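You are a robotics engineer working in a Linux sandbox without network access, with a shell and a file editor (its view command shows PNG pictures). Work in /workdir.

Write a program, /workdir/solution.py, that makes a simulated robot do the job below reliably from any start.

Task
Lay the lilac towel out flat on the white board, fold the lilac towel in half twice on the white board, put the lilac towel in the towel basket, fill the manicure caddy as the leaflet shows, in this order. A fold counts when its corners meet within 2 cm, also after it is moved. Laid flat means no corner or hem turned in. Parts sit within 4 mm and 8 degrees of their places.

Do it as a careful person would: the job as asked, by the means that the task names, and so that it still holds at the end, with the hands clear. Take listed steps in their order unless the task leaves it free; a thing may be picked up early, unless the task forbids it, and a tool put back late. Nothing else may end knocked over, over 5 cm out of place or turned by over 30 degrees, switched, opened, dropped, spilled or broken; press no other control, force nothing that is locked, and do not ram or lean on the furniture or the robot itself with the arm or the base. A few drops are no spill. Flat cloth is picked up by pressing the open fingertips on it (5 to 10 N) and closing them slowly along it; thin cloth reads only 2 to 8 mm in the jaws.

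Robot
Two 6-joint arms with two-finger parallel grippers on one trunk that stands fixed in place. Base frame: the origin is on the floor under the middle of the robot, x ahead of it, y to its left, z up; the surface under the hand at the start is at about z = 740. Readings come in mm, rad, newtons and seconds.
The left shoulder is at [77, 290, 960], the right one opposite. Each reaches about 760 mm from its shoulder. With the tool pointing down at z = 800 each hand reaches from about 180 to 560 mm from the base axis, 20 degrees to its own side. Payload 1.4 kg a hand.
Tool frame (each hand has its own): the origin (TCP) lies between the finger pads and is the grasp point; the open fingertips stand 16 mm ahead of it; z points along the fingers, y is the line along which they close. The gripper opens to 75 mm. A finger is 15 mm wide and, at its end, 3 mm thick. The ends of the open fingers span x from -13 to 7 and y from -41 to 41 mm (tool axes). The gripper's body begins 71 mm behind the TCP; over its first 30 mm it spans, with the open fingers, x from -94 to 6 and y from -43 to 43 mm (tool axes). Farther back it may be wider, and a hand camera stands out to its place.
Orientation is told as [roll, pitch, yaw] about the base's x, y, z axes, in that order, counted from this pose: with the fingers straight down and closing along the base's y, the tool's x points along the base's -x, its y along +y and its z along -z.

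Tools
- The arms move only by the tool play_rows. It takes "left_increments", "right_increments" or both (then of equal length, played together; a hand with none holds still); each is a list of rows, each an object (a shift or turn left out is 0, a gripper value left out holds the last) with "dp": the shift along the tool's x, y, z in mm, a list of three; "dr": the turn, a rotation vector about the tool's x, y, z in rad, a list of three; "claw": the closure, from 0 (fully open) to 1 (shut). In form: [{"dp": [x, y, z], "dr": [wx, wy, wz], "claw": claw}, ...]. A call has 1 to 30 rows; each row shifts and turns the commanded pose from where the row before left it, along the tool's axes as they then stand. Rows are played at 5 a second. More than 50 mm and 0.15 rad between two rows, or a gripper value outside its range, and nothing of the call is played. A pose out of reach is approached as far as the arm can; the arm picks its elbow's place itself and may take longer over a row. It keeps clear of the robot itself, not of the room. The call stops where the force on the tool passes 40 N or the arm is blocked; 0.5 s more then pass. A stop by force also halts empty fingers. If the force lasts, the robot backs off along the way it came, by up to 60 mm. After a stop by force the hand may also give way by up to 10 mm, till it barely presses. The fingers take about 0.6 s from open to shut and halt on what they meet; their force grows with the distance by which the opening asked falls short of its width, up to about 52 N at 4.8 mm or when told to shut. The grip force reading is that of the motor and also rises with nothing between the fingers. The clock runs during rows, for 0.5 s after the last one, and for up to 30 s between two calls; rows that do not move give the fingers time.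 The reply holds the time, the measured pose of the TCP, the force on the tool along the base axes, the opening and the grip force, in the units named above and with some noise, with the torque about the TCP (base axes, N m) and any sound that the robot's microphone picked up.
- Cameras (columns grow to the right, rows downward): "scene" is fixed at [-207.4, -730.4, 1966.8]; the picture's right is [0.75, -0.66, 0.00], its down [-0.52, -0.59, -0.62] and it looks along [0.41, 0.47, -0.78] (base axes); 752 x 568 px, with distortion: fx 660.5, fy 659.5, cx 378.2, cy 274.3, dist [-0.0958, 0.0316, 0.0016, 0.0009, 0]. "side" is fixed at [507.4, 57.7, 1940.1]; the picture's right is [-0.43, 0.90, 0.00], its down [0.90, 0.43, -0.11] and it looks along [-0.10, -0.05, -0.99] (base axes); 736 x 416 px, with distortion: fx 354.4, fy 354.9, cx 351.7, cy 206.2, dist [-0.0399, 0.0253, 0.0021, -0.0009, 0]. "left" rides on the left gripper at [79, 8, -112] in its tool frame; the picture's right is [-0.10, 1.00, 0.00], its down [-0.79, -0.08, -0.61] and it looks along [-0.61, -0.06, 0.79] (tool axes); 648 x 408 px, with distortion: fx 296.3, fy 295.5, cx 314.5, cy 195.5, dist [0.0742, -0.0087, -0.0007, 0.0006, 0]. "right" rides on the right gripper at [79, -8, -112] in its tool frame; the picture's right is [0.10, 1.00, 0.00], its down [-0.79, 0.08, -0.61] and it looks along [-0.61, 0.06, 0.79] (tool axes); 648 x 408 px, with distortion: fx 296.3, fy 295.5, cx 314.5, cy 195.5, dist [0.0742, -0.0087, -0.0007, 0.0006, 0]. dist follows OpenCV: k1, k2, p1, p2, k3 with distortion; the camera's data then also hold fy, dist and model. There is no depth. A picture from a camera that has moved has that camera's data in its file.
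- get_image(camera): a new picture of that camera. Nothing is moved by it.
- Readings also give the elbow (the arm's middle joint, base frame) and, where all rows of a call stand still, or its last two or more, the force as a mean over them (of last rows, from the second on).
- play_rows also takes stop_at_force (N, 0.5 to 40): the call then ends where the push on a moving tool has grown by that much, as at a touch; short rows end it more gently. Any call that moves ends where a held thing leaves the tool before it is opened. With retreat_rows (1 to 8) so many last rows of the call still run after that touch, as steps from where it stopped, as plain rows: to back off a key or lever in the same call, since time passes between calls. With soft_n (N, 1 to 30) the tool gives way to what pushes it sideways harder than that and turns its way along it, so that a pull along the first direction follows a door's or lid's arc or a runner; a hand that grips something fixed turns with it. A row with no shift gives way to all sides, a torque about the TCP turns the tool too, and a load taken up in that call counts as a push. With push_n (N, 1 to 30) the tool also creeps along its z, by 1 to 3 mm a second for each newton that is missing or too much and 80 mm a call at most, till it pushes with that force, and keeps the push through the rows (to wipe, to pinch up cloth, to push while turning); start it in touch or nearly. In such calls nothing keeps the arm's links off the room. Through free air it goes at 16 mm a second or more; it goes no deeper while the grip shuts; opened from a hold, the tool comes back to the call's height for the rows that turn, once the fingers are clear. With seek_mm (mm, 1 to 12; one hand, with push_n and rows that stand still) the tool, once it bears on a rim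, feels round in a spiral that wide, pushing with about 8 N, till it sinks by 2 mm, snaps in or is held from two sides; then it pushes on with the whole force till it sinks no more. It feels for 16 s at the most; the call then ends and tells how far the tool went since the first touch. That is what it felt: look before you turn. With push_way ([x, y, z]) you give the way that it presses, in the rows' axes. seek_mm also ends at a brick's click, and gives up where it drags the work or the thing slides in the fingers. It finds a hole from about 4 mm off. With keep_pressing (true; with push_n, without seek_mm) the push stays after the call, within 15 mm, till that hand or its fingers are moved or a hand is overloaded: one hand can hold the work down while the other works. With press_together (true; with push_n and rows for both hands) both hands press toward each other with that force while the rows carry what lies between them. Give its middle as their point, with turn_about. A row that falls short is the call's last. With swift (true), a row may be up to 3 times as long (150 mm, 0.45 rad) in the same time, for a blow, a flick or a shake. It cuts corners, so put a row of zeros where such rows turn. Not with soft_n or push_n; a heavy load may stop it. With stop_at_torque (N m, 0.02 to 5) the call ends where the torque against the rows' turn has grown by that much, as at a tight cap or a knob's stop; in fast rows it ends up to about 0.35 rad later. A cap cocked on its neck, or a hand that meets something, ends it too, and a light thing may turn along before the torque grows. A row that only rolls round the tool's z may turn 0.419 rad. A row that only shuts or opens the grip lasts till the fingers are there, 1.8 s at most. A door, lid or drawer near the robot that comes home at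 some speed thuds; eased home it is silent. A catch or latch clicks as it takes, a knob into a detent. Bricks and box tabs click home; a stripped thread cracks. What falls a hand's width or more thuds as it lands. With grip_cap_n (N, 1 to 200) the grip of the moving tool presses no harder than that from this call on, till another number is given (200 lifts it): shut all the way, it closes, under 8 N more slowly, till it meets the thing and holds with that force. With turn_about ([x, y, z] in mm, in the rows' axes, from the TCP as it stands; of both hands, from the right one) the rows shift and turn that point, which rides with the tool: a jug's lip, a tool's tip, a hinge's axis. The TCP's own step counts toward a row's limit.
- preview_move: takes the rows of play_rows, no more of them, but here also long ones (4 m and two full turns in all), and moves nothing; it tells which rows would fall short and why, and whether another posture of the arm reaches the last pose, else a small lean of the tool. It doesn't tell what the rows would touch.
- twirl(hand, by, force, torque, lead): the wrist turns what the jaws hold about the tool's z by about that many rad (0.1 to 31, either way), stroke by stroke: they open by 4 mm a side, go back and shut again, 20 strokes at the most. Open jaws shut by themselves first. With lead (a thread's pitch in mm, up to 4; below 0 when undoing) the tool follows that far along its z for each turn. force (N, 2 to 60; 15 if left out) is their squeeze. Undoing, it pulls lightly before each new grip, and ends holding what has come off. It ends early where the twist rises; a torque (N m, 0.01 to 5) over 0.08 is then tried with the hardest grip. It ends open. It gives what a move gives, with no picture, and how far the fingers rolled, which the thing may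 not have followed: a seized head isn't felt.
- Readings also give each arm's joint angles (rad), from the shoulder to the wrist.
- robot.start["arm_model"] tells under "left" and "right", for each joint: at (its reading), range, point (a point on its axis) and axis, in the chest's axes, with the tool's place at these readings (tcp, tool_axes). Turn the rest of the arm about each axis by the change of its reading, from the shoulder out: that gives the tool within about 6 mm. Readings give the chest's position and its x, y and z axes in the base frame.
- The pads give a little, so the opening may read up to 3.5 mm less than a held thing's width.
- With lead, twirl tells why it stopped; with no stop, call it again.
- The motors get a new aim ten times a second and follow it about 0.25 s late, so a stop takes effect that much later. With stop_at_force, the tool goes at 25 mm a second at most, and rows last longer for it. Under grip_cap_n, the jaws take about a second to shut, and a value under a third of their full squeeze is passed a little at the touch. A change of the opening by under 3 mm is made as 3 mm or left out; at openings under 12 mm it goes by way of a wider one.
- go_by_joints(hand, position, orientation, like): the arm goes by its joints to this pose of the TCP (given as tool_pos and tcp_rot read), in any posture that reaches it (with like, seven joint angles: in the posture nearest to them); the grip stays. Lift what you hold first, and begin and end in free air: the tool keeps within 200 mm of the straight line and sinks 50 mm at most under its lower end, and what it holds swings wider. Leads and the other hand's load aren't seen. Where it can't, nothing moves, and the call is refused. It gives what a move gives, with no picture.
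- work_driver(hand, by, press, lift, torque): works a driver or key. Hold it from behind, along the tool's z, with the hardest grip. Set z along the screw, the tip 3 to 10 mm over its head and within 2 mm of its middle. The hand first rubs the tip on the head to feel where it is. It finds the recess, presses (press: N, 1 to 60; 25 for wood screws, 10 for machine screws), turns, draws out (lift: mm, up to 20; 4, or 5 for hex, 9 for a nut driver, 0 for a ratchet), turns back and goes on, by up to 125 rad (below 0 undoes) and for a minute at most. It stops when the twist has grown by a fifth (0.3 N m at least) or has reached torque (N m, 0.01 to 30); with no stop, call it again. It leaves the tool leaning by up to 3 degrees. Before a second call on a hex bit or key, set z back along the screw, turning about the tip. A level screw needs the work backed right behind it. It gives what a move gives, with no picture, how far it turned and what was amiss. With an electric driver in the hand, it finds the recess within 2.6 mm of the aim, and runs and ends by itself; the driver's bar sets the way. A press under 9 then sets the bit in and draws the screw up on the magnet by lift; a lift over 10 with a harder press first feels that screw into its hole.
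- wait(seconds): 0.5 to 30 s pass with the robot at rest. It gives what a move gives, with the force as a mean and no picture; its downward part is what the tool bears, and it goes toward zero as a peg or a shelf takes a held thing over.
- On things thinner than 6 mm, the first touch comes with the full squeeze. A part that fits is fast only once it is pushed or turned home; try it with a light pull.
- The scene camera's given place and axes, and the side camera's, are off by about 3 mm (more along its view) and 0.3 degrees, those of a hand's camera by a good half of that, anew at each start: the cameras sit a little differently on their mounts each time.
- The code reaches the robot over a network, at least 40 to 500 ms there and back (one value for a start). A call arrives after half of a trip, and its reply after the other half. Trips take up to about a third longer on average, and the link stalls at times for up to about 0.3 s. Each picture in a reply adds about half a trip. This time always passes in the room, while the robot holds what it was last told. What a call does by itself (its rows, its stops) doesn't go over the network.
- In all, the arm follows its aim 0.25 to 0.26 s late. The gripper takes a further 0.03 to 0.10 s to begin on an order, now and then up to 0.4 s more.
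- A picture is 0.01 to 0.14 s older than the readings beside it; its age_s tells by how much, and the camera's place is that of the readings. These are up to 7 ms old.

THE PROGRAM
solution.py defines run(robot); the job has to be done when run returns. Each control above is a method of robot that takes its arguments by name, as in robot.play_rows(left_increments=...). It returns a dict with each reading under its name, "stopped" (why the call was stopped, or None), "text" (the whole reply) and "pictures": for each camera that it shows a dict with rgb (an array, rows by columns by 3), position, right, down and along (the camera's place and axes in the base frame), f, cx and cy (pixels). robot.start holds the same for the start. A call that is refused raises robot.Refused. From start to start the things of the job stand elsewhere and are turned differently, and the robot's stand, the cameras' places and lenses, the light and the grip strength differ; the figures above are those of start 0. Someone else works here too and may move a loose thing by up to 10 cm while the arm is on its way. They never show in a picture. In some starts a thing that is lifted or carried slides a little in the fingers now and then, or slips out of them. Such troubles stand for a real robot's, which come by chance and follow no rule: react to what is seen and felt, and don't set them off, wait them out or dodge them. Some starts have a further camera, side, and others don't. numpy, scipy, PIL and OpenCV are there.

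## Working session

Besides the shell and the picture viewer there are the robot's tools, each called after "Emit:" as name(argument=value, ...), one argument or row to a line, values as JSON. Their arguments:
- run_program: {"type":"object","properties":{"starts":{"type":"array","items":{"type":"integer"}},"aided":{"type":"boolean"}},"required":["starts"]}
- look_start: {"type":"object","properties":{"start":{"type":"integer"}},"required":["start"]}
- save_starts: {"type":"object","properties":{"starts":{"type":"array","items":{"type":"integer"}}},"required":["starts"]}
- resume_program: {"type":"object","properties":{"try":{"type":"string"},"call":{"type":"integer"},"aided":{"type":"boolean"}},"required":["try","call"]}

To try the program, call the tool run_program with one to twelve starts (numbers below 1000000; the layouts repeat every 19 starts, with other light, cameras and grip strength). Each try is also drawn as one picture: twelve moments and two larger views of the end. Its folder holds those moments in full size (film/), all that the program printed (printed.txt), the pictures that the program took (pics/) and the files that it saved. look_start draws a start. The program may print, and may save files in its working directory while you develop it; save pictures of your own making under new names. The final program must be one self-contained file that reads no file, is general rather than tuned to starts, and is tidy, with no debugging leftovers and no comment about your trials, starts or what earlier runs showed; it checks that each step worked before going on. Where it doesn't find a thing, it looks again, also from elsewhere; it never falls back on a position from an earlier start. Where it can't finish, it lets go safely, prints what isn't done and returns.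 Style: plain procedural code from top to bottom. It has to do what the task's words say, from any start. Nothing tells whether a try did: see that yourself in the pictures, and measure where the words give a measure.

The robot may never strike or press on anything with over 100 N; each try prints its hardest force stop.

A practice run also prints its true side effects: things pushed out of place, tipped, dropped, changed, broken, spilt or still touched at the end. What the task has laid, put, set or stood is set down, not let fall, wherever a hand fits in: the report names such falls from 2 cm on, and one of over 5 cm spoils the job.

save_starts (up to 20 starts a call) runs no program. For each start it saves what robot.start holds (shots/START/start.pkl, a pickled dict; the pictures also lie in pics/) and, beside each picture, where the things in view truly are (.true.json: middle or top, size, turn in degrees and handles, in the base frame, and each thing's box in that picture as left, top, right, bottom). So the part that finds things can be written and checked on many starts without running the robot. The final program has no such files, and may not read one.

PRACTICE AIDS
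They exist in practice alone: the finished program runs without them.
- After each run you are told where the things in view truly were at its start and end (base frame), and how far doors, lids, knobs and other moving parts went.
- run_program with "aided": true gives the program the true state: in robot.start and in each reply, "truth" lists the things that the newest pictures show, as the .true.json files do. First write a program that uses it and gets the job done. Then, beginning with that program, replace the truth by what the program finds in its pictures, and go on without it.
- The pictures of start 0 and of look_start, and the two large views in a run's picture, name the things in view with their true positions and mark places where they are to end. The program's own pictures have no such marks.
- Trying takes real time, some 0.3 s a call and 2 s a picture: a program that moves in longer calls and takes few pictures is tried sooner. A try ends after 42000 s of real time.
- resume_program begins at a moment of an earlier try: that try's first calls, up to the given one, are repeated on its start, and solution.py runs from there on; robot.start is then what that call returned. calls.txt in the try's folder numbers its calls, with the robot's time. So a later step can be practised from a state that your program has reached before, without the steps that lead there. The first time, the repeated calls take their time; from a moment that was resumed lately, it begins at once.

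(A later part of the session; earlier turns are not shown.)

```bash
cd /workdir; cat src/40_move.py src/50_outline.py
```

```text
# ---------------------------------------------------------------- room for the hands

BODY_BALLS = np.array([[85, 0, -119, 31], [45, 0, -110, 22], [-44, 0, -166, 45], [-44, 0, -120, 40]]
                      + [[x, y, -88, 24] for x in (-16, -72) for y in (-32, 0, 32)], float)
FINGER_BALLS = np.array([[-3, 1, 6, 9], [-8, 2, -10, 14], [-14, 3, -28, 20], [-8, 12, -56, 17], [-34, 12, -56, 17]], float)
SHELF_MARGINS = np.repeat([0.0, 18.0, 11.0], [2, 8, 10])


def balls(place, axes, width, fingers=True):
    """Centres and radii of balls that fill the hand at these poses."""
    parts = [BODY_BALLS] + [(FINGER_BALLS + [0, width / 2, 0, 0]) * [1, side, 1, 1] for side in (-1, 1) if fingers]
    parts = np.concatenate(parts)
    return place[..., None, :] + parts[:, :3] @ np.swapaxes(axes, -1, -2), parts[:, 3]


def block(pose, size, top, rim=0.0):
    """An upright prism to keep clear of: a rectangle with a rounded rim about it."""
    return SimpleNamespace(pose=np.asarray(pose, float), size=np.asarray(size, float), top=top, rim=rim)


def gap_to(thing, centres, radii):
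    beside = norm(np.maximum(np.abs(local_to(thing.pose, centres)) - thing.size / 2, 0)) - thing.rim
    above = centres[..., 2] - thing.top
    return (np.hypot(np.maximum(beside, 0), np.maximum(above, 0)) + np.minimum(np.maximum(beside, above), 0) - radii).min(-1)


def round_the_board(st):
    """Blocks for what stands about the board: the robot's shelf, the bottles, the leaflet and the basket or, once seen, its walls."""
    board, (far, side) = pose_of(st, "board"), BOARD_SIZE / 2
    parts = [(board, (0, side + 320), (900, 600), 838), (board, (far + 230, side + 50), (400, 640), 1010)]
    if st.basket is None:
        parts.append((board, (0, -side - 310), (900, 600), BASKET_RIM + 4))
    else:
        parts += [(st.basket, way * (BASKET_SIZE / 2 - 8), np.where(way, 20, BASKET_SIZE), BASKET_RIM + 4) for way in np.r_[np.eye(2), -np.eye(2)]]
    return [block([0, 0, 0], SHELF_SIZE, SHELF_TOP + 20, 28)] + [block([*placed(pose, [*place, 0])[:2], pose[2]], size, top)
                                                                 for pose, place, size, top in parts]


def in_the_way(st, hand):
    """The blocks about the board, and one for the other hand while that holds the towel."""
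    centres = balls(*pose_now(st, OTHER[hand]), 40.0)[0]
    middle = (centres.min(0) + centres.max(0)) / 2
    other = block([*middle[:2], 0], np.ptp(centres, axis=0)[:2], centres[:, 2].max() + 60, 45)
    return [other] * (OTHER[hand] in st.grips) + round_the_board(st)


def clearance(place, axes, width, things):
    """The smallest gap between the hand and these things, the table and the robot's own stand."""
    centres, radii = balls(place, axes, width)
    stand = [block([0, 0, 0], SHELF_SIZE, SHELF_TOP), block([0, 0, 0], (0, 0), 2000, 70)]
    stand += [block([*arm_base(hand)[:2], 0], (0, 0), 1040, 70) for hand in HANDS]
    body, body_radii = balls(place, axes, width, fingers=False)
    gaps = [gap_to(thing, centres, radii) for thing in things + stand] + [(body[..., 2] - body_radii).min(-1) - BOARD_Z]
    gaps.append(gap_to(stand[0], centres, radii + SHELF_MARGINS))
    return np.min(gaps, 0)


def arms_apart(st, poses):
    """The room to spare between the two arms when the hands have these poses."""
    (a, a_radii), (b, b_radii) = [balls(*poses[hand], 40.0) for hand in HANDS]
    joints = [chain(hand, joints_to_read(st, hand, *poses[hand]))[2] for hand in HANDS]
    left, right = [np.linspace(points[1:4], points[2:5], 9).reshape(-1, 3) for points in joints]
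    return min((norm(a[:, None] - b) - a_radii[:, None] - b_radii).min() - 15, norm(left[:, None] - right).min() - 150)


def reachable(st, hand, place, axes):
    return joint_room(joints_to_read(st, hand, place, axes))


# ---------------------------------------------------------------- moving the arms

def joints_now(st, hand):
    return joints_for(hand, *read_pose(st.reply, hand))


def pose_now(st, hand):
    return true_pose(st, hand, joints_now(st, hand))


def claw_for(width):
    return float(np.clip(1 - width / 75.0, 0, 1))


def rows_needed(paths, shift, angle):
    """For each step of these paths in joint space, how many rows it takes at this shift and turn a row."""
    needed = 1e-6
    for hand, path in paths.items():
        places, axes = zip(*[chain(hand, q)[:2] for q in path])
        turns = norm(vec_of(np.swapaxes(axes[:-1], 1, 2) @ np.array(axes[1:])))
        needed = np.maximum(needed, np.maximum(norm(np.diff(places, axis=0)) / shift, turns / angle))
    return needed


def play(st, aims, widths=None, **options):
    """Play aims in joint space, one a row where that is allowed. widths: for a hand, the openings that it takes along the way."""
    paths = {hand: np.concatenate([[st.aim[hand]], path]) for hand, path in aims.items()}
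    steps = [(index, part / count) for index, count in enumerate(np.ceil(rows_needed(paths, 48.0, 0.144)))
             for part in range(1, int(count) + 1)]
    for first in range(0, len(steps), 30):
        rows = {}
        for hand, path in paths.items():
            place, axes = chain(hand, st.aim[hand])[:2]
            rows[hand + "_increments"] = []
            for index, share in steps[first:first + 30]:
                st.aim[hand] = path[index] + share * (path[index + 1] - path[index])
                new_place, new_axes = chain(hand, st.aim[hand])[:2]
                row = {"dp": (axes.T @ (new_place - place)).tolist(), "dr": vec_of(axes.T @ new_axes).tolist()}
                if hand in (widths or {}):
                    row["claw"] = claw_for(np.broadcast_to(widths[hand], len(path) - 1)[index])
                rows[hand + "_increments"].append(row)
                place, axes = new_place, new_axes
        st.reply = st.robot.play_rows(**rows, **options)
        if st.reply["stopped"] or "out of reach" in st.reply["text"]:
            for hand in aims:
                st.aim[hand], st.adrift[hand] = joints_now(st, hand), True
            return False
    return True


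def follow(st, paths, speed=45.0, widths=None, **options):
    """Move along paths in joint space, of equal length; each joint's aim leads it by its drag."""
    aims = {}
    for hand, path in paths.items():
        moves = np.diff(np.concatenate([[joints_now(st, hand)], path]), axis=0)
        led = np.clip(path + JOINT_DRAG * np.tanh(moves * len(path) / 0.01), JOINT_LOW - 0.02, JOINT_HIGH + 0.02)
        aims[hand] = np.concatenate([[st.aim[hand]], led])
    done = np.r_[0, np.cumsum(rows_needed(aims, speed, 0.13))]
    count = int(np.ceil(done[-1] + min(2.5, done[-1]) + 0.5))
    pace = np.minimum(np.minimum((np.arange(count) + 1) / 2, (count - np.arange(count) - 0.5) / 3.5), 1)
    marks = np.cumsum(pace) * done[-1] / pace.sum()
    return play(st, {hand: np.stack([np.interp(marks, done, joint) for joint in path.T], -1)
                     for hand, path in aims.items()}, widths, **options)


def through(st, hand, poses):
    """A path in joint space on straight lines through true poses, from where the hand is."""
    poses, shares = [pose_now(st, hand)] + list(poses), np.linspace(0, 1, 13)[1:]
    path = []
    for (start, start_axes), (end, end_axes) in zip(poses, poses[1:]):
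        first, last = joints_to_read(st, hand, start, start_axes), joints_to_read(st, hand, end, end_axes)
        swing = vec_of(start_axes.T @ end_axes)
        for share in shares:
            axes = start_axes @ rot_of(share * swing) if norm(swing) < 0.5 else true_pose(st, hand, first + share * (last - first))[1]
            path.append(joints_to_read(st, hand, start + share * (end - start), axes))
    return np.clip(path, JOINT_LOW, JOINT_HIGH)


def go(st, poses, speed=30.0, widths=None, **options):
    """Take hands on straight lines through their lists of poses."""
    return follow(st, {hand: through(st, hand, way) for hand, way in poses.items()}, speed, widths, **options)


def swing_to(st, goals, things, widths=None, speed=45.0):
    """Take hands to poses by their joints, by a higher way where the direct one passes too near these things."""
    paths = {}
    for hand, (place, axes) in goals.items():
        start, end = joints_now(st, hand), np.clip(joints_to_read(st, hand, place, axes), JOINT_LOW, JOINT_HIGH)
        best = (-np.inf, None)
        for rise in (0.0, 0.15, 0.3, 0.5, 0.7):
            shares = np.linspace(0, 1, 25)[1:, None]
            arch = np.minimum(1.6 * np.sin(np.pi * shares), 1) * rise * np.array([0, -1, 0.25, 0.4, 0, 0])
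            path = np.clip(start + shares * (end - start) + arch, JOINT_LOW, JOINT_HIGH)
            places, turned = map(np.array, zip(*[true_pose(st, hand, q) for q in path]))
            gaps = np.minimum(clearance(places, turned, 75.0, things), places[:, 2] - 790)
            spare = min((gaps - np.minimum(25, np.linspace(gaps[0], gaps[-1], len(gaps)) - 3)).min(), 0)
            best = max(best, (spare, path), key=lambda item: item[0])
        paths[hand] = best[1]
    arrived = follow(st, paths, speed, widths)
    for hand in goals:
        if arrived and st.adrift[hand]:
            anchor(st, hand)
    return arrived


def anchor(st, hand):
    """After a stop the commanded pose is only roughly known: set it anew."""
    place, axes = chain(hand, st.aim[hand])[:2]
    angles = Rotation.from_matrix(axes @ tool_axes(0.0, 0.0).T).as_euler("xyz")
    try:
        st.reply = st.robot.go_by_joints(hand=hand, position=place.tolist(), orientation=angles.tolist(),
                                         like=st.reply[hand + "_joint angles"])
        st.adrift[hand] = bool(st.reply["stopped"])
    except st.robot.Refused:
        pass


def settle(st, goals, within=2.0, tries=3):
    """Close in on true poses, joint by joint, against the joints' drag."""
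    for _ in range(tries):
        aims = {}
        for hand, (place, axes) in goals.items():
            now, now_axes = pose_now(st, hand)
            if norm(now - place) > within or norm(vec_of(now_axes.T @ axes)) > 0.01 * within:
                q, wanted = joints_now(st, hand), joints_to_read(st, hand, place, axes)
                way = np.sign(wanted - q) * (np.abs(wanted - q) > 0.0008 * within)
                lead = np.clip(way * (st.aim[hand] - q), 0.6 * JOINT_DRAG, 1.6 * JOINT_DRAG)
                aims[hand] = np.clip(q + 0.8 * (wanted - q) + way * lead, JOINT_LOW - 0.03, JOINT_HIGH + 0.03)
        if not aims:
            return True
        shift_aims(st, aims)
    return all(norm(pose_now(st, hand)[0] - place) <= within for hand, (place, _) in goals.items())


def shift_aims(st, aims, widths=None, rows=3):
    """Bring the aims straight to these joint angles."""
    rows = max(rows, *[int(np.abs(aim - st.aim[hand]).sum() / 0.09) + 1 for hand, aim in aims.items()])
    return play(st, {hand: np.linspace(st.aim[hand], aim, rows + 1)[1:] for hand, aim in aims.items()}, widths)


def tip_pose(tip, axes):
    return tip - axes @ FINGERTIP, axes


def tip_now(st, hand):
    place, axes = pose_now(st, hand)
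    return place + axes @ FINGERTIP


def least_costly(st, hand, tip, axes, cost, things, width, room=0.05):
    """Of these axes, the least costly with which the fingertips get to tip: (cost, pose), or (inf, None)."""
    place = tip - axes @ FINGERTIP
    q = joints_to_read(st, hand, place, axes)
    cost = np.where(joint_room(q) > room, cost + np.maximum(0.85 - q[:, 2], 0), np.inf)
    fit = np.isfinite(cost)
    cost[fit] += np.where(clearance(place[fit], axes[fit], width, things) > 5, 0, np.inf)
    best = cost.argmin()
    return cost[best], (place[best], axes[best]) if np.isfinite(cost[best]) else None


def leaning(st, hand, tip, axes, things, width=5.0):
    """The pose nearest to these axes that has the fingertips at tip, or as near to it as the arm reaches."""
    spin, lean = [grid.ravel() for grid in np.meshgrid(np.arange(-12, 13) * 0.15, np.arange(-10, 29) * 0.05)]
    facing = turn(2, azimuth(hand, tip))
    easy = arm_base(hand) + 400 * turn(2, azimuth(hand, pose_of(st, "board")))[:, 0]
    for share in np.linspace(0, 1, 21):
        choices = facing @ turn(1, -lean) @ facing.T @ turn(2, spin) @ rot_of(min(4 * share, 1) * np.cross(UP, axes[:, 2])) @ axes
        pose = least_costly(st, hand, tip + share * (easy - tip) * [1, 1, 0], choices, np.abs(lean) + 1.5 * np.abs(spin), things, width)[1]
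        if pose is not None:
            return pose
    raise OutOfReach("the arm does not get there")


def pressing(hand, q, force):
    """The aim at which an arm that is held at q pushes with this force at its fingertips."""
    place, axes, points, ways = chain(hand, q)
    torques = np.cross(ways, place + axes @ FINGERTIP - points) @ force / 1000
    return q + torques / JOINT_STIFFNESS + 0.6 * JOINT_DRAG * np.tanh(torques / JOINT_STIFFNESS / JOINT_DRAG)


def set_jaws(st, widths, rows=1):
    """Open or shut the fingers, evenly over so many rows."""
    steps = {hand: np.linspace(st.reply[hand + "_grip_width"], width, rows + 1)[1:] for hand, width in widths.items()}
    tremble = np.array([0, 0, 0, 0, 0, 1e-3]) * ((rows - 1 - np.arange(rows)) % 2)[:, None]
    play(st, {hand: st.aim[hand] + tremble for hand in widths}, steps)


def park(st, hands):
    """Hands high and to the side, out of each other's way and of the cameras'."""
    spots = {hand: (np.array([290.0, 330.0 * SIDE[hand], 990.0]), tool_axes(0.0, 0.25)) for hand in hands}
    spots = {hand: spot for hand, spot in spots.items() if norm(pose_now(st, hand)[0] - spot[0]) > 40}
    if spots:
        swing_to(st, spots, round_the_board(st))


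def viewpoint(st, hand, points, things, distance=420.0, unlike=(), width=0.0):
    """A pose from which this hand's camera sees the points well: steeply, from about that distance."""
    random = np.random.default_rng(0)
    count, middle, own = 30000, points.mean(0), st.camera[hand]
    margin = cv2.erode(finger_mask(st, hand, width), np.ones((25, 25), np.uint8), borderValue=0)
    sight = unit(np.c_[random.normal(0, 0.6, (count, 2)), np.ones(count)])
    tried = np.c_[middle + sight * distance * random.uniform(0.7, 1.5, (count, 1)), random.uniform(-0.3, 0.9, count),
                  random.normal(0, 0.35, count), random.uniform(-1.8, 1.8, count)]
    for spread in (1.0, 1.0, 0.5, 0.0):
        camera = tried[:, :3]
        axes = tool_axes(azimuth(hand, camera), tried[:, 3]) @ turn(0, tried[:, 4]) @ turn(2, tried[:, 5])
        place = camera - axes @ own.place
        q = joints_to_read(st, hand, place, axes)
        fit = (joint_room(q) > 0.08) & (q[:, 2] > 0.8) & (place[:, 2] > 850)
        fit[fit] = clearance(place[fit], axes[fit], width, things) > 30
        if not fit.any():
            raise OutOfReach("no pose to look from")
        place, axes, camera, q, tried = place[fit], axes[fit], camera[fit], q[fit], tried[fit]
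        local, away = (points - place[:, None]) @ axes, camera[:, None] - points
        seen = sample(margin, project(own, local)) * ((local - own.place) @ own.axes[:, 2] > 50)
        seen *= past_shelf(camera[:, None], points)
        score = (4 * seen.mean(1) - np.arccos(unit(away)[..., 2]).mean(1)
                 - np.abs(np.log(norm(away).mean(1) / distance)) - 0.1 * norm(q - joints_now(st, hand)))
        for other in unlike:
            score -= 2.0 * np.exp(-(norm(unit(camera - middle) - unit(other - middle)) / 0.3) ** 2)
        best = tried[np.argsort(-score)[:40]]
        tried = np.repeat(best, 50, 0)
        tried = np.r_[best, tried + spread * random.normal(size=tried.shape) * [30, 30, 30, 0.1, 0.1, 0.2]]
    return place[score.argmax()], axes[score.argmax()]


def board_points(st):
    return placed(pose_of(st, "board"), level_grid((-200, -240), (201, 241), 80, BOARD_Z).reshape(-1, 3))


def look_over(st, hand, points, views=(), distance=420.0):
    """Take the hand to where it sees these points, from a side that these views have not taken, and look."""
    things = in_the_way(st, hand)
    swing_to(st, {hand: viewpoint(st, hand, points, things, distance, [view.place for view in views])}, things, {hand: 0.0})
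    return look_at_board(st, hand)


def locate_board(st, views):
    """Find the board in these views, else in new ones of the table ahead."""
    for hand, ahead in (("left", 400.0), ("right", 400.0), ("left", 540.0), ("right", 540.0), (None, None)):
        if find_board(st, views):
            fitted = [register(st, seat_camera(st, view), "board", board_edges, (28, 12, 5, 3), 40)
                      for view in views if view.name in HANDS]
            if any(fitted) or hand is None:
                return
        else:
            set_pose(st, "board", (ahead or 0.0, 0.0, 0.0), 100.0)
        if hand:
            park(st, HANDS)
            things = round_the_board(st)
            views = views + [look(st, "scene")]
            swing_to(st, {hand: viewpoint(st, hand, board_points(st), things)}, things, {hand: 0.0})
            views.append(look(st, hand))
    raise GiveUp("the white board is not to be seen")
# ---------------------------------------------------------------- seeing the towel

TOWEL_LONG, TOWEL_SHORT = 366.0, 274.0
CLOTH_Z = 748.0
CELL = 2.0

# Flat, halved and quartered: the outline's sides, its height, and the length beyond which one half overhangs the other.
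SHAPES = (((TOWEL_SHORT + 3, TOWEL_LONG + 3), CLOTH_Z, 400.0), ((140.0, TOWEL_LONG), 753.0, 400.0), ((143.0, 186.0), 762.0, 187.0))


def towel_map(st, view, z=CLOTH_Z):
    """The towel as this view shows it on a level about the board: its mask, what is in sight, and its shading."""
    middle = pose_of(st, "board")[:2]
    grid = level_grid(middle - (320, 600), middle + (320, 380), CELL, z)
    pixels = project(view, grid)
    colours = sample(view.soft, pixels)
    seen = in_sight(view, pixels) & (unit(view.place - grid)[..., 2] > 0.35)
    score = cv2.GaussianBlur(lilac(colours), (0, 0), 0.7)
    cool = seen & (warmth(colours) < 0.45)
    near = cool & (np.abs(grid[..., 0] - middle[0]) < 220) & (grid[..., 1] < middle[1] + 230)
    mask = np.zeros(seen.shape, bool)
    if (score[near] > 0.2).sum() > 200:
        cloth = np.median(score[near & (score > 0.16)])
        labels, count = ndimage.label(ndimage.binary_opening(cool & (score > cloth - 0.17)))
        sizes = ndimage.sum(near, labels, np.arange(1, count + 1))
        mask = ndimage.binary_fill_holes(np.isin(labels, 1 + np.flatnonzero(sizes > 0.2 * sizes.max(initial=0))))
    return SimpleNamespace(grid=grid[..., :2], mask=mask, seen=seen, shade=np.log(colours.sum(-1) + 1), view=view,
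                           area=mask.sum() * CELL ** 2)


def read_map(towel, layer, points):
    return sample(layer, ((np.asarray(points)[..., :2] - towel.grid[0, 0]) / CELL)[..., ::-1])


def outline(towel):
    """Points 2 mm apart round the towel, counterclockwise, and which of them are true edge, not the end of sight."""
    fine = cv2.resize(cv2.GaussianBlur(towel.mask.astype(np.float32), (0, 0), 0.6), None, fx=2, fy=2) > 0.4
    contours = cv2.findContours(fine.astype(np.uint8), cv2.RETR_EXTERNAL, cv2.CHAIN_APPROX_NONE)[0]
    if not contours:
        return np.zeros((0, 2)), np.zeros(0, bool)
    points = towel.grid[0, 0] + (max(contours, key=len)[:, 0, ::-1] - 0.5) * CELL / 2
    points = ndimage.gaussian_filter1d(points, 1.5, axis=0, mode="wrap")
    if cv2.contourArea(points.astype(np.float32), True) < 0:
        points = points[::-1]
    run = np.r_[0, np.cumsum(norm(np.diff(points, axis=0)))]
    points = np.stack([np.interp(np.arange(0, run[-1], 2.0), run, column) for column in points.T], -1)
    return points, read_map(towel, ndimage.binary_erosion(towel.seen, iterations=2), points) > 0.9


def fit_line(points):
    middle = points.mean(0)
    way = np.linalg.svd(points - middle, full_matrices=False)[2][0]
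    return middle, way * np.sign(way @ (points[-1] - points[0]))


def cross(a, b):
    return a[..., 0] * b[..., 1] - a[..., 1] * b[..., 0]


def towel_corners(towel):
    """The outline's corners: place, the ways and straight lengths of the two sides, and how like a hem's corner each is."""
    points, real = outline(towel)
    if len(points) < 80:
        return []
    ahead, behind = np.roll(points, -13, 0) - points, np.roll(points, 13, 0) - points
    angle = (bearing(behind) - bearing(ahead)) % (2 * np.pi)
    corners = []
    for index in np.flatnonzero((angle == ndimage.minimum_filter1d(angle, 19, mode="wrap")) & (angle < 2.35) & real):
        lines, lengths = [], []
        for sense in (1, -1):
            chosen = (index + sense * np.arange(4, min(200, len(points) // 2))) % len(points)
            side, count = points[chosen], 12
            while count < len(side) and real[chosen[count]]:
                middle, way = fit_line(side[:count + 1])
                if np.abs(cross(side[:count + 1] - middle, way)).max() > 2.2 + 0.022 * count:
                    break
                count += 3
            lines.append((fit_line(side[:min(count, 28)]), fit_line(side[:count])[1]))
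            lengths.append(2.0 * count + 6 if real[chosen[:9]].all() else 0.0)
        ((a, a_way), a_far), ((b, b_way), b_far) = lines
        place = a + a_way * cross(b - a, b_way) / (cross(a_way, b_way) + 1e-9)
        blunt = norm(points - place).min()
        if blunt > 14:
            place = points[index]
        opening = (bearing(b_way) - bearing(a_way)) % (2 * np.pi)
        inside = place + np.arange(7, 46, 2.0)[:, None, None] * a_way + np.arange(7, 46, 2.0)[None, :, None] * b_way
        rough = np.percentile(norm(np.stack(np.gradient(read_map(towel, towel.shade, inside), 2.0), -1)), 95)
        flaws = ((opening - np.pi / 2) / 0.2) ** 2 + (max(blunt - 3, 0) / 4) ** 2 + (max(rough - 0.004, 0) / 0.008) ** 2
        flaws += sum((max(75 - length, 0) / 35) ** 2 for length in lengths)
        corners.append(SimpleNamespace(place=place, sides=np.array([a_far, b_far]), lengths=np.array(lengths), opening=opening,
                                       inward=unit(a_way + b_way), like=1 / (1 + flaws)))
    return corners


def corner_near(towel, place, within):
    """The place of the outline's corner that is nearest to this one, or None."""
    places = [corner.place for corner in towel_corners(towel) if corner.opening > 1.0 and norm(corner.place - place) < within]
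    return min(places, key=lambda found: norm(found - place), default=None)


def corner_from_above(st, hand, place, sides):
    """Where two sides of the halved towel meet near this place, by a look down on it. sides: their ways from the corner.

    From beyond a side, the lower ply makes the outline; from within, the upper one.
    """
    view = look_over(st, hand, at_height(place + (rectangle((110, 110)) + 25) @ sides, BOARD_Z), distance=300.0)
    for along, across in (sides, sides[::-1]):
        edge, real = outline(towel_map(st, view, CLOTH_Z + 11 * ((view.place[:2] - place) @ across > 0)))
        local = (edge[real] - place) @ np.linalg.inv([along, across])
        beside = local[(np.abs(local[:, 0] - 55) < 25) & (np.abs(local[:, 1]) < 35), 1]
        if len(beside) > 12:
            place = place + np.median(beside) * across
    return place


def see_towel(st, tries=3):
    """A map of the whole towel, from further places if the first picture does not show all of it."""
    views, best, points, misses = [], (0.0, None), board_points(st), 0
    for hand in ("right", "left", "right", "left") if tries else ():
        park(st, [OTHER[hand]])
        loosen(st, "board", 1.0)
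        view = look_over(st, hand, points, views)
        views.append(view)
        misses = (misses + 1) * (not st.board_seen)
        if misses == 2:
            locate_board(st, views)
            return see_towel(st, tries - 1)
        if misses and best[1] is None:
            continue
        towel = towel_map(st, view)
        if towel.area < 12000:
            points = board_points(st) - [0, 300 * (hand == "left"), 0]
            continue
        edge, real = outline(towel)
        best = max(best, (real.mean(), towel), key=lambda item: item[0])
        if best[0] > 0.98:
            break
        points = at_height(edge.mean(0) + (edge[::8] - edge.mean(0)) * 1.3, CLOTH_Z)
    if best[1] is None:
        raise GiveUp("the towel is not to be seen")
    return best[1]


def four_corners(edge, pose):
    """Where the sides of a roughly square outline meet, and the points of those sides; or None."""
    tips = [(local_to(pose, edge) @ way).argmax() for way in rectangle((2, 2))]
    sides = [edge[np.arange(a, b + len(edge) * (b < a)) % len(edge)] for a, b in zip(tips, np.roll(tips, -1))]
    if min(map(len, sides)) < 40:
        return None
    places = []
    for before, after in zip(sides[-1:] + sides[:-1], sides):
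        (a, a_way), (b, b_way) = fit_line(before[-40:-6]), fit_line(after[6:40])
        places.append(a + a_way * cross(b - a, b_way) / (cross(a_way, b_way) + 1e-9))
    return np.array(places), sides


def flaws_of(towel, places, sides, stage, pose, room):
    """How far an outline is from the shape of this stage, lying squarely within this room; 1 is the limit for each."""
    size, z, longest = SHAPES[stage]
    ends, eye = np.roll(places, -1, 0), towel.view.place
    spans = local_to(pose, places) - local_to(pose, ends)
    slant = abs((eye[:2] - places.mean(0)) @ heading(pose[2] + np.pi / 2)) / (eye[2] - z)
    return {"area": abs(towel.area / np.prod(size) - 1) * size[0] / 13,
            "size": np.abs(norm(spans) - np.tile(size, 2)).max() / 21,
            "long": (norm(spans[1::2]).mean() - 9 * slant) / longest,
            "skew": abs(norm(places[0] - places[2]) - norm(places[1] - places[3])) / 42,
            "blunt": max(norm(side[0] - place) for side, place in zip(sides, places)) / 16,
            "bent": max(np.abs(cross(side - a, unit(b - a))).max() for side, a, b in zip(sides, places, ends)) / 18,
            "turned": np.abs(spans[1::2, 0]).max() / size[1] / 0.2,
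            "off": (2 * np.abs(local_to(pose, np.concatenate(sides))) / room).max()}


def as_rectangle(st, view, stage, pose, room=BOARD_SIZE + 16):
    """The towel's corners by (far, hand), if it shows as the smooth rectangle that it is after so many folds; else None."""
    towel = towel_map(st, view, SHAPES[stage][1])
    edge = outline(towel)[0]
    found = four_corners(edge, pose) if len(edge) >= 80 else None
    if found is None or max(flaws_of(towel, *found, stage, pose, room).values()) >= 1:
        return None
    return dict(zip(((1, "left"), (0, "left"), (0, "right"), (1, "right")), found[0]))
```

```bash
cd /workdir; cat src/60_pinch.py src/62_flatten.py
```

```text
# ---------------------------------------------------------------- holding the towel

HEM_INSET, HEM_DEPTH, CORNER_DEPTH = 20.0, 39.0, 45.0


def square_to(way, toward):
    """The unit vector at right angles to way that points more to the side of toward."""
    across = unit([-way[1], way[0]])
    return across if across @ toward >= 0 else -across


def plan_pinch(st, hand, edge, inward, depth, corner=None, thick=2.6, margin=7.0, facing=(0, 0), rock=1.0):
    """How to pinch the towel at its edge, or None: the outer finger beyond the edge, the inner one depth within it.

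    The hand leans so that both fingers bear; while they shut, the lean grows up to rock times, to keep the outer one down.
    """
    width = depth + margin
    side, pitch = [grid.ravel() for grid in np.meshgrid([-1, 1], np.arange(-4, 18) * 0.05)]
    yaw = bearing(inward) + side * np.pi / 2
    cost, pose = least_costly(st, hand, at_height(edge + inward * (depth - margin) / 2, BOARD_Z), tool_axes(yaw, pitch),
                              np.abs(pitch - 0.15) + 0.3 * (heading(yaw) @ facing < 0), in_the_way(st, hand), width, 0.07)
    if pose is None:
        return None
    return SimpleNamespace(edge=edge, inward=inward, depth=depth, margin=margin, width=width, thick=thick, corner=corner, cost=cost,
                           rock=rock, axes=rot_of(np.cross(at_height(inward, 0), UP) * thick / width) @ pose[1])


def pinch_pose(grip, up, shut=0.0):
    """The pose at the pinch's beginning (shut 0) or end (1); the inner finger stays while the outer one sweeps in."""
    along, rock = (grip.depth - grip.margin) / 2 + shut * (grip.width / 2 - 3), 1 / max(1 - shut, 1 / grip.rock)
    axes = rot_of(np.cross(at_height(grip.inward, 0), UP) * (rock - 1) * grip.thick / grip.width) @ grip.axes
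    return tip_pose(at_height(grip.edge + along * grip.inward, BOARD_Z + grip.thick * (1 - rock * (1 - shut) / 2) + up), axes)


def aim_pinch(st, hand, grip):
    """Correct a pinch by a picture from above it; False if the towel is not there any more."""
    towel = towel_map(st, look_at_board(st, hand), BOARD_Z + max(grip.thick, 3.0))
    if grip.corner is not None and read_map(towel, ndimage.binary_erosion(towel.seen, iterations=12), grip.corner) > 0.9:
        corner = corner_near(towel, grip.corner, 25)
        if corner is None:
            return False
        grip.edge, grip.corner = grip.edge + corner - grip.corner, corner
    along = np.arange(-22.0, 50.0)
    strip = grip.edge + along[:, None, None] * grip.inward + np.arange(-7, 8, 2)[:, None] * square_to(grip.inward, grip.inward)
    if read_map(towel, towel.seen, strip[:50]).min() < 0.9:
        return True
    cloth = read_map(towel, towel.mask, strip).max(1) > 0.5
    if not cloth.any():
        return False
    if not cloth[0]:
        grip.edge = grip.edge + along[cloth.argmax()] * grip.inward
    return True


def holds(st, hand):
    return 0.8 < st.reply[hand + "_grip_width"] < 26


def side_by_side(st, spots, things):
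    """Poses for these (fingertips, axes) by hand; two hands lean outward as far as keeps them clear of each other."""
    if len(spots) == 1:
        return {hand: leaning(st, hand, *spot, things) for hand, spot in spots.items()}
    hinge = unit(np.cross(UP, spots["left"][0] - spots["right"][0]))
    for lean in np.arange(0, 0.7, 0.15):
        poses = {hand: leaning(st, hand, tip, rot_of(SIDE[hand] * lean * hinge) @ axes, things) for hand, (tip, axes) in spots.items()}
        if arms_apart(st, poses) > 15:
            break
    return poses


def carry(st, ways, speed):
    """Take the hands through their lists of (fingertips, axes); False if the towel has left one of them."""
    poses = [side_by_side(st, dict(zip(ways, spots)), round_the_board(st)) for spots in zip(*ways.values())]
    arrived = go(st, {hand: [pose[hand] for pose in poses] for hand in ways}, speed)
    st.grips = {hand: grip for hand, grip in st.grips.items() if holds(st, hand)}
    return arrived and all(hand in st.grips for hand in ways)


def pinch(st, grips, force=7.0, high=14.0):
    """Pinch the towel and raise it a little; False unless each of these hands has got it."""
    things = in_the_way(st, next(iter(grips)))
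    park(st, [hand for hand in HANDS if hand not in grips and hand not in st.grips])
    above = side_by_side(st, {hand: (at_height(grip.edge + grip.inward * grip.depth / 2, BOARD_Z + high + 60), grip.axes)
                              for hand, grip in grips.items()}, things)
    if not swing_to(st, above, things, {hand: grip.width for hand, grip in grips.items()}):
        return False
    for hand, grip in grips.items():
        if not aim_pinch(st, hand, grip) and norm(grip.edge - st.missed) > 15:
            st.missed = grip.edge
            return False
    if not go(st, {hand: [pinch_pose(grip, high)] for hand, grip in grips.items()}, 18):
        return False
    settle(st, {hand: pinch_pose(grip, high) for hand, grip in grips.items()}, 2.5, 1)
    pushes = {hand: [pressing(hand, joints_to_read(st, hand, *pinch_pose(grip, 1, shut)), at_height(1.5 * shut ** 0.3 * grip.inward, -force))
                     for shut in np.linspace(0, 1, 9)] for hand, grip in grips.items()}
    if not (go(st, {hand: [pinch_pose(grip, 3)] for hand, grip in grips.items()}, 8)
            and shift_aims(st, {hand: push[0] for hand, push in pushes.items()})):
        return False
    play(st, {hand: push[1:] for hand, push in pushes.items()}, {hand: np.linspace(grip.width, 0, 9)[1:] for hand, grip in grips.items()})
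    for hand, grip in grips.items():
        grip.tip = tip_now(st, hand)
    st.grips.update(grips)
    return carry(st, {hand: [(grip.tip + 30 * UP, grip.axes)] for hand, grip in grips.items()}, 12)


def unpinch(st, hand, inward, axes, force=8.0):
    """Undo a pinch where the hand is: the inner finger holds the towel down while the outer one strokes its end flat."""
    grip = SimpleNamespace(**{**vars(st.grips.pop(hand)), "inward": inward, "axes": axes, "rock": 1.0})
    grip.edge = tip_now(st, hand)[:2] - (grip.depth - 3) * inward
    pushes = [pressing(hand, joints_to_read(st, hand, *pinch_pose(grip, 1, shut)), -force * UP) for shut in np.linspace(1, 0, 9)]
    shift_aims(st, {hand: pushes[0]})
    play(st, {hand: pushes[1:]}, {hand: np.linspace(st.reply[hand + "_grip_width"], grip.width, 9)[1:]})
    go(st, {hand: [tip_pose(tip_now(st, hand) + at_height(-out * inward, up), axes) for out, up in ((0, 15), (12, 28), (18, 75))]}, 14)


def let_go(st, hands, width=40.0, way=(0, 0), steps=((0, 30), (0, 80))):
    """Open the fingers and leave in steps of (along this way, up)."""
    set_jaws(st, {hand: width for hand in hands}, 3)
    st.grips = {hand: grip for hand, grip in st.grips.items() if hand not in hands}
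    go(st, {hand: [leaning(st, hand, tip_now(st, hand) + at_height(along * np.asarray(way), up), pose_now(st, hand)[1], round_the_board(st), width)
                   for along, up in steps] for hand in hands}, 14)


def brush_out(st, way):
    """Let go of a hem and brush over it, so that it unrolls."""
    let_go(st, HANDS, 40.0, way, ((18, 3), (38, 7), (42, 70)))


def lay_back(st):
    """Lay the towel back to where it was pinched and let go of it."""
    if st.grips:
        carry(st, {hand: [((tip_now(st, hand) + grip.tip) / 2 + 30 * UP, grip.axes), (grip.tip + 10 * UP, grip.axes)]
                   for hand, grip in st.grips.items()}, 16)
    low = [hand for hand in HANDS if hand in st.grips or tip_now(st, hand)[2] < 800]
    if low:
        let_go(st, low)


# ---------------------------------------------------------------- laying the towel out flat
#
# Held by the two corners of one hem, the towel hangs open and can be laid down flat. Where no such two corners
# show, one hand draws the towel out over the board: its last end is a corner, and so is the one across from that.

DIAGONAL_SPAN = 365.0


def flat_place(st):
    """Where the middle of the flat towel belongs, in the board's axes: on the board, and clear of the robot's shelf."""
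    return np.array([np.clip(395.0 - pose_of(st, "board")[0], -23.0, 33.0), 0.0])


def rated_corners(st, towel):
    """The outline's corners, each with the chance that it is one of the towel's own."""
    corners = towel_corners(towel)
    for corner in corners:
        corner.like = max(corner.like, 0.4 * (towel.area > 0.92 * TOWEL_LONG * TOWEL_SHORT and abs(corner.opening - np.pi / 2) < 0.3))
        hinted = [sure for place, sure in st.hints if norm(corner.place - place) < 40 and corner.opening < 2.0]
        corner.sure = max(corner.like, 0.12 * np.exp(-corner.opening), *hinted)
        corner.luck = np.exp(st.random.normal(0, 0.03 * st.rounds))
    return corners


def plan_corner(st, hand, corner, toward):
    """The best pinch at a corner for a pull toward this way, or None.

    Of the cloth in the fingers, lead is to face the other hand, or crease if the towel is laid on its other face.
    """
    hem, other = corner.sides[np.argsort(-corner.sides @ toward)]
    by_hem = hem @ toward > corner.inward @ toward
    options = [(0.2, corner.place, corner.inward, CORNER_DEPTH)]
    if by_hem and corner.like > 0.3:
        options.append((0.0, corner.place + HEM_INSET * hem, square_to(hem, other), HEM_DEPTH))
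    grips = []
    for cost, edge, inward, depth in options:
        lead, crease = (hem, square_to(inward, hem - other)) if by_hem else (inward, inward)
        grip = plan_pinch(st, hand, edge, inward, depth, corner.place if corner.like > 0.5 else None, facing=crease * by_hem)
        if grip is not None:
            grip.cost, grip.sure, grip.lead, grip.crease = grip.cost + cost, corner.sure, lead, crease
            grips.append(grip)
    return min(grips, key=lambda grip: grip.cost, default=None)


def cost_of_both(st, grips):
    """The cost of two pinches at once; without end if one is out of reach or the arms would meet."""
    if None in grips.values() or arms_apart(st, {hand: pinch_pose(grip, 20) for hand, grip in grips.items()}) < 15:
        return np.inf
    return sum(grip.cost for grip in grips.values())


def hem_shows(towel, a, b):
    """From 0 to 1: how plainly an edge runs all the way between two corners, with nothing lying across it."""
    share, across = np.linspace(0.22, 0.92, 36)[:, None], square_to(b - a, (0, 1))
    slope = np.abs(np.tensordot(across, np.gradient(towel.shade - towel.mask, CELL), 1))
    first, last, bulge = [grid.ravel() for grid in np.meshgrid(*[np.arange(-reach, reach + 1, 3.0) for reach in (21, 9, 15)])]
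    aside = (1 - share) * first + share * last + 4 * share * (1 - share) * bulge
    paths = read_map(towel, ndimage.maximum_filter(slope, 2), a + share[..., None] * (b - a) + aside[..., None] * across)
    grain = np.median(slope[towel.mask]) + 0.001
    return np.clip(np.percentile(paths, 12, axis=0).max() / grain - 1.3, 0, 1)


def pair_worth(towel, a, b):
    """What it is worth to hold these two corners: most those of a long hem, least those of a diagonal."""
    span = norm(a.place - b.place)
    if span < 190:
        return 0.0
    shows, chance = hem_shows(towel, a.place, b.place), a.sure * b.sure
    odds = 1 + 6 * shows * np.exp(-(min(abs(span - TOWEL_SHORT + 8), abs(span - TOWEL_LONG + 8)) / 25) ** 2)
    worth = np.interp(span, (190, 240, 290, 320, 385, 400), (0.0, 0.65, 0.65, 1.0, 1.0, 0.0)) * (0.25 + 0.75 * shows)
    return chance * odds / (1 + chance * (odds - 1)) * max(worth, 0.25 * (span > 340)) * a.luck * b.luck


def best_pair(st, towel, corners):
    """Pinches for both hands at the likely ends of a hem, or None."""
    best = (0.17, None)
    for left in corners:
        for right in corners:
            way = right.place - left.place
            worth = pair_worth(towel, left, right) * (0.6 + 0.2 * (left.like + right.like)) * (way[1] < -0.25 * norm(way))
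            if worth > best[0]:
                grips = {"left": plan_corner(st, "left", left, way), "right": plan_corner(st, "right", right, -way)}
                best = max(best, (worth * np.exp(-0.2 * cost_of_both(st, grips)), grips), key=lambda item: item[0])
    return best[1]


def best_turn(st, towel):
    """For an open towel that lies crosswise: pinches near the ends of a diagonal and the angle to turn it by; or None."""
    box = cv2.boxPoints(cv2.minAreaRect(outline(towel)[0].astype(np.float32))).astype(float)
    along = square_to(min(box[1] - box[0], box[2] - box[1], key=norm), (1, 0))
    if towel.area < 0.85 * TOWEL_LONG * TOWEL_SHORT or along[0] < 0.75:
        return None
    best, left = (np.inf, None), square_to(along, (0, 1))
    for offset in (130, -130, 90, -90):
        grips = {hand: plan_pinch(st, hand, box.mean(0) + SIDE[hand] * (offset * along + TOWEL_SHORT / 2 * left),
                                  -SIDE[hand] * left, HEM_DEPTH) for hand in HANDS}
        angle = pose_of(st, "board")[2] + np.sign(offset) * np.pi / 2 - bearing(along)
        best = min(best, (cost_of_both(st, grips) + abs(angle) - abs(offset) / 30, (grips, angle)), key=lambda item: item[0])
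    return best[1]


def way_to_place(st, towel):
    """The towel's middle, and the way from there to where it belongs."""
    middle = at_height(towel.grid[towel.mask].mean(0), BOARD_Z)
    return middle, placed(pose_of(st, "board"), [*flat_place(st), BOARD_Z]) - middle


def best_slide(st, towel):
    """For an open towel that lies out of place: a pinch at the side that is to lead it back; or None."""
    edge, (middle, shift) = outline(towel)[0], way_to_place(st, towel)
    if towel.area < 0.8 * TOWEL_LONG * TOWEL_SHORT or norm(shift) < 30:
        return None
    index = (unit(edge - middle[:2]) @ shift[:2]).argmax()
    inward = square_to(edge[(index + 8) % len(edge)] - edge[index - 8], -shift[:2])
    grips = {hand: plan_pinch(st, hand, edge[index], inward, HEM_DEPTH) for hand in HANDS}
    hand = min((hand for hand in HANDS if grips[hand]), key=lambda hand: grips[hand].cost, default=None)
    return hand and {hand: grips[hand]}


def best_single(st, towel, corners, anywhere):
    """A pinch for one hand at the likeliest corner or, if asked for or where none is in reach, anywhere on the towel."""
    options = [(corner.sure * corner.luck, hand, plan_corner(st, hand, corner, corner.inward)) for corner in corners for hand in HANDS]
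    inside = towel.grid[ndimage.binary_erosion(towel.mask, iterations=12)]
    for spot in st.random.permutation(inside)[:6]:
        for hand in HANDS:
            inward = heading(azimuth(hand, spot) + np.pi / 2)
            grip = plan_pinch(st, hand, spot - 20 * inward, inward, CORNER_DEPTH)
            if grip is not None:
                grip.sure = 0.0
            options.append((10.0 if anywhere else 0.005, hand, grip))
    options = [(worth * np.exp(-0.5 * grip.cost + 0.15 * SIDE[hand]), {hand: grip}) for worth, hand, grip in options if grip is not None]
    if not options:
        raise GiveUp("the towel is out of reach")
    return max(options, key=lambda item: item[0])[1]


def turned(grip, way, to):
    """The pinch's axes, turned about the upright so that this way of the cloth in it points that way."""
    return turn(2, bearing(to) - bearing(way)) @ grip.axes


def draw_out(st, hand):
    """Let the towel hang from one hand, then trail it over the board to that hand's side, keeping hold."""
    grip, board = st.grips[hand], pose_of(st, "board")
    begin = np.array([np.clip(board[0] - 110, 280, 350), board[1] - 140 * SIDE[hand]])
    end = np.array([np.clip(board[0] + 130, 520, 610), board[1] + 190 * SIDE[hand]])
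    axes, tip = turned(grip, grip.inward, begin - end), tip_now(st, hand)
    grip.lead = grip.crease = grip.inward
    park(st, [OTHER[hand]])
    over = at_height((tip[:2] + board[:2]) / 2, max(tip[2], 1000))
    way = [(spot, pose_now(st, hand)[1]) for spot in (tip + 40 * UP, over)]
    if not carry(st, {hand: way + [(at_height(begin, 1190), axes)]}, 35):
        return False
    way = [(at_height(begin + share * (end - begin), z), axes) for share, z in ((0.12, 1130), (0.5, 980), (0.85, 860), (1, 815))]
    return carry(st, {hand: way}, 25)


def second_corner(st, hand):
    """While the other hand holds the towel: a pinch for this one at another corner than it has just left, or None."""
    left_at = tip_now(st, hand)[:2]
    other, tip, points = st.grips[OTHER[hand]], tip_now(st, OTHER[hand]), board_points(st)
    towel = towel_map(st, look_over(st, hand, points[norm(points[:, :2] - tip[:2]) > 170]))
    edge, raised = outline(towel)[0], tip[2] > BOARD_Z + 40
    if not len(edge):
        return None
    st.hints = [(edge[norm(edge - tip[:2]).argmax()], 0.45)] * int(raised)
    held = SimpleNamespace(place=tip[:2] + (45 if raised else 25) * unit(tip[:2] - edge.mean(0)), sure=0.9, luck=1.0)
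    best = (0.05, None)
    for corner in rated_corners(st, towel):
        worth = pair_worth(towel, held, corner) * (other.sure > 0.3)
        if raised and corner.sure > 0.4 and norm(corner.place - tip[:2]) > 310:
            worth = max(worth, 0.09)
        grip = plan_corner(st, hand, corner, held.place - corner.place) if worth > best[0] else None
        if grip is not None and arms_apart(st, {hand: pinch_pose(grip, 20), OTHER[hand]: pose_now(st, OTHER[hand])}) > 15:
            best = max(best, (worth * np.exp(-0.3 * grip.cost), grip if raised or norm(corner.place - left_at) > 70 else None), key=lambda item: item[0])
    return best[1]


def spread_out(st):
    """Lift the towel by both hands, pull its hem straight and lay it down from the board's near end to its far end.

    Gives the span between the hands, or zero if the towel was lost.
    """
    grips, board = dict(st.grips), pose_of(st, "board")
    tips = {hand: tip_now(st, hand) for hand in HANDS}
    way, middle = (tips["left"] - tips["right"])[:2], (tips["left"] + tips["right"])[:2] / 2
    axes = {hand: turned(grip, grip.lead if SIDE[hand] * cross(grip.lead, grip.inward) < 0 else grip.crease,
                         -SIDE[hand] * heading(board[2] + np.pi / 2)) for hand, grip in grips.items()}
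    ahead, aside = flat_place(st)

    def ways(half, *spots):
        return {hand: [(placed(board, [x, aside + SIDE[hand] * half, z]), axes[hand]) for x, z in spots] for hand in HANDS}

    half, hang = np.clip(norm(way) / 2 - 15, 95, 145), np.clip(430.0 - board[0], -60, 60)
    swing, centre = wrap(board[2] + np.pi / 2 - bearing(way)), placed(board, [hang, aside, 0])[:2]
    lift = {hand: [(at_height(middle + share * (centre - middle) + SIDE[hand] * reach * heading(bearing(way) + share * swing), z),
                    axes[hand] if share > 0.6 else turn(2, share * swing) @ pose_now(st, hand)[1])
                   for share, reach, z in ((0, norm(way) / 2 - 10, 880), (0.35, half, 1000), (0.7, half, 1060), (1, half, 1080))] for hand in HANDS}
    if not carry(st, lift, 30):
        return 0.0
    for half in np.arange(half + 15, 240, 12.5):
        if not carry(st, ways(half, (hang, 1080)), 10):
            return 0.0
        span = norm(tip_now(st, "left") - tip_now(st, "right"))
        if 2 * half - span > 14:
            break
    length, end = TOWEL_SHORT - 30, ahead + TOWEL_SHORT / 2 - 40
    if span < 285:
        length, end, aside = TOWEL_LONG - 30, min(end + 102, 668 - board[0], 195), np.clip(-board[1], -50, 30)
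    spots = [(end - back, BOARD_Z + up) for back, up in ((length + 25, length + 60), (length + 12, length + 10),
                                                         (0.65 * length, 0.69 * length), (0.22 * length, 0.26 * length), (0, 10))]
    if not carry(st, ways(span / 2 + 2, spots[0]), 25) or not carry(st, ways(span / 2 + 2, *spots[1:]), 20):
        return 0.0
    sure, beyond = (0.85, (0, 28)) if span > DIAGONAL_SPAN else (0.55, (20, 20))
    st.hints = [(tip_now(st, hand)[:2] + turn(2, board[2])[:2, :2] @ (beyond[0], SIDE[hand] * beyond[1]), sure) for hand in HANDS]
    return span


def turn_round(st, towel, angle):
    """Slide the open towel round on the board, and to its place."""
    grips, (middle, shift) = dict(st.grips), way_to_place(st, towel)
    carry(st, {hand: [(at_height(middle + share * shift + 1.01 * turn(2, share * angle) @ (grip.tip - middle), BOARD_Z + 14),
                       turn(2, share * angle) @ grip.axes) for share in np.linspace(0, 1, 9)] for hand, grip in grips.items()}, 16)
    st.hints = []


def work_toward_hem(st):
    """Go from the present hold to one at the two ends of a hem, and spread the towel by that."""
    lying = False
    for _ in range(4):
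        if len(st.grips) == 1:
            hand = next(iter(st.grips))
            second = (lying or draw_out(st, hand)) and second_corner(st, OTHER[hand])
            if not second or not pinch(st, {OTHER[hand]: second}):
                return
        span = spread_out(st)
        lying = span > DIAGONAL_SPAN
        if lying:
            let_go(st, ["right" if st.grips["left"].sure > 0.3 else "left"])
            grip, = st.grips.values()
            grip.lead, grip.crease, grip.sure = grip.inward, grip.inward, 0.9
        elif span > 0:
            brush_out(st, heading(pose_of(st, "board")[2]))
        if len(st.grips) != 1:
            return


def open_up(st, towel):
    """One round of opening the towel; it ends with the hands empty. Rounds that gain nothing lead to a fresh start."""
    st.rounds += 1
    st.stale, st.widest = (st.stale + 1) * (towel.area < st.widest + 3000), max(st.widest, towel.area)
    corners = rated_corners(st, towel)
    grips, angle = best_turn(st, towel) or (best_pair(st, towel, corners), None)
    if grips is None:
        grips, angle = best_slide(st, towel), 0.0
    if grips is None or st.stale > 3:
        grips, angle = best_single(st, towel, corners, st.rounds % 8 == 0), None
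        st.widest = 0.0
    if not pinch(st, grips):
        lay_back(st)
    elif angle is not None:
        turn_round(st, towel, angle)
    else:
        work_toward_hem(st)
    set_down(st)


def set_down(st):
    """Lower the hands that hold the towel to the board, let go, and take all hands up."""
    low = {hand: [(at_height(tip_now(st, hand), BOARD_Z + 20), pose_now(st, hand)[1])] for hand in st.grips if tip_now(st, hand)[2] > BOARD_Z + 30}
    if low:
        carry(st, low, 20)
    hands = [hand for hand in HANDS if hand in st.grips or tip_now(st, hand)[2] < 800]
    if hands:
        let_go(st, hands)
```

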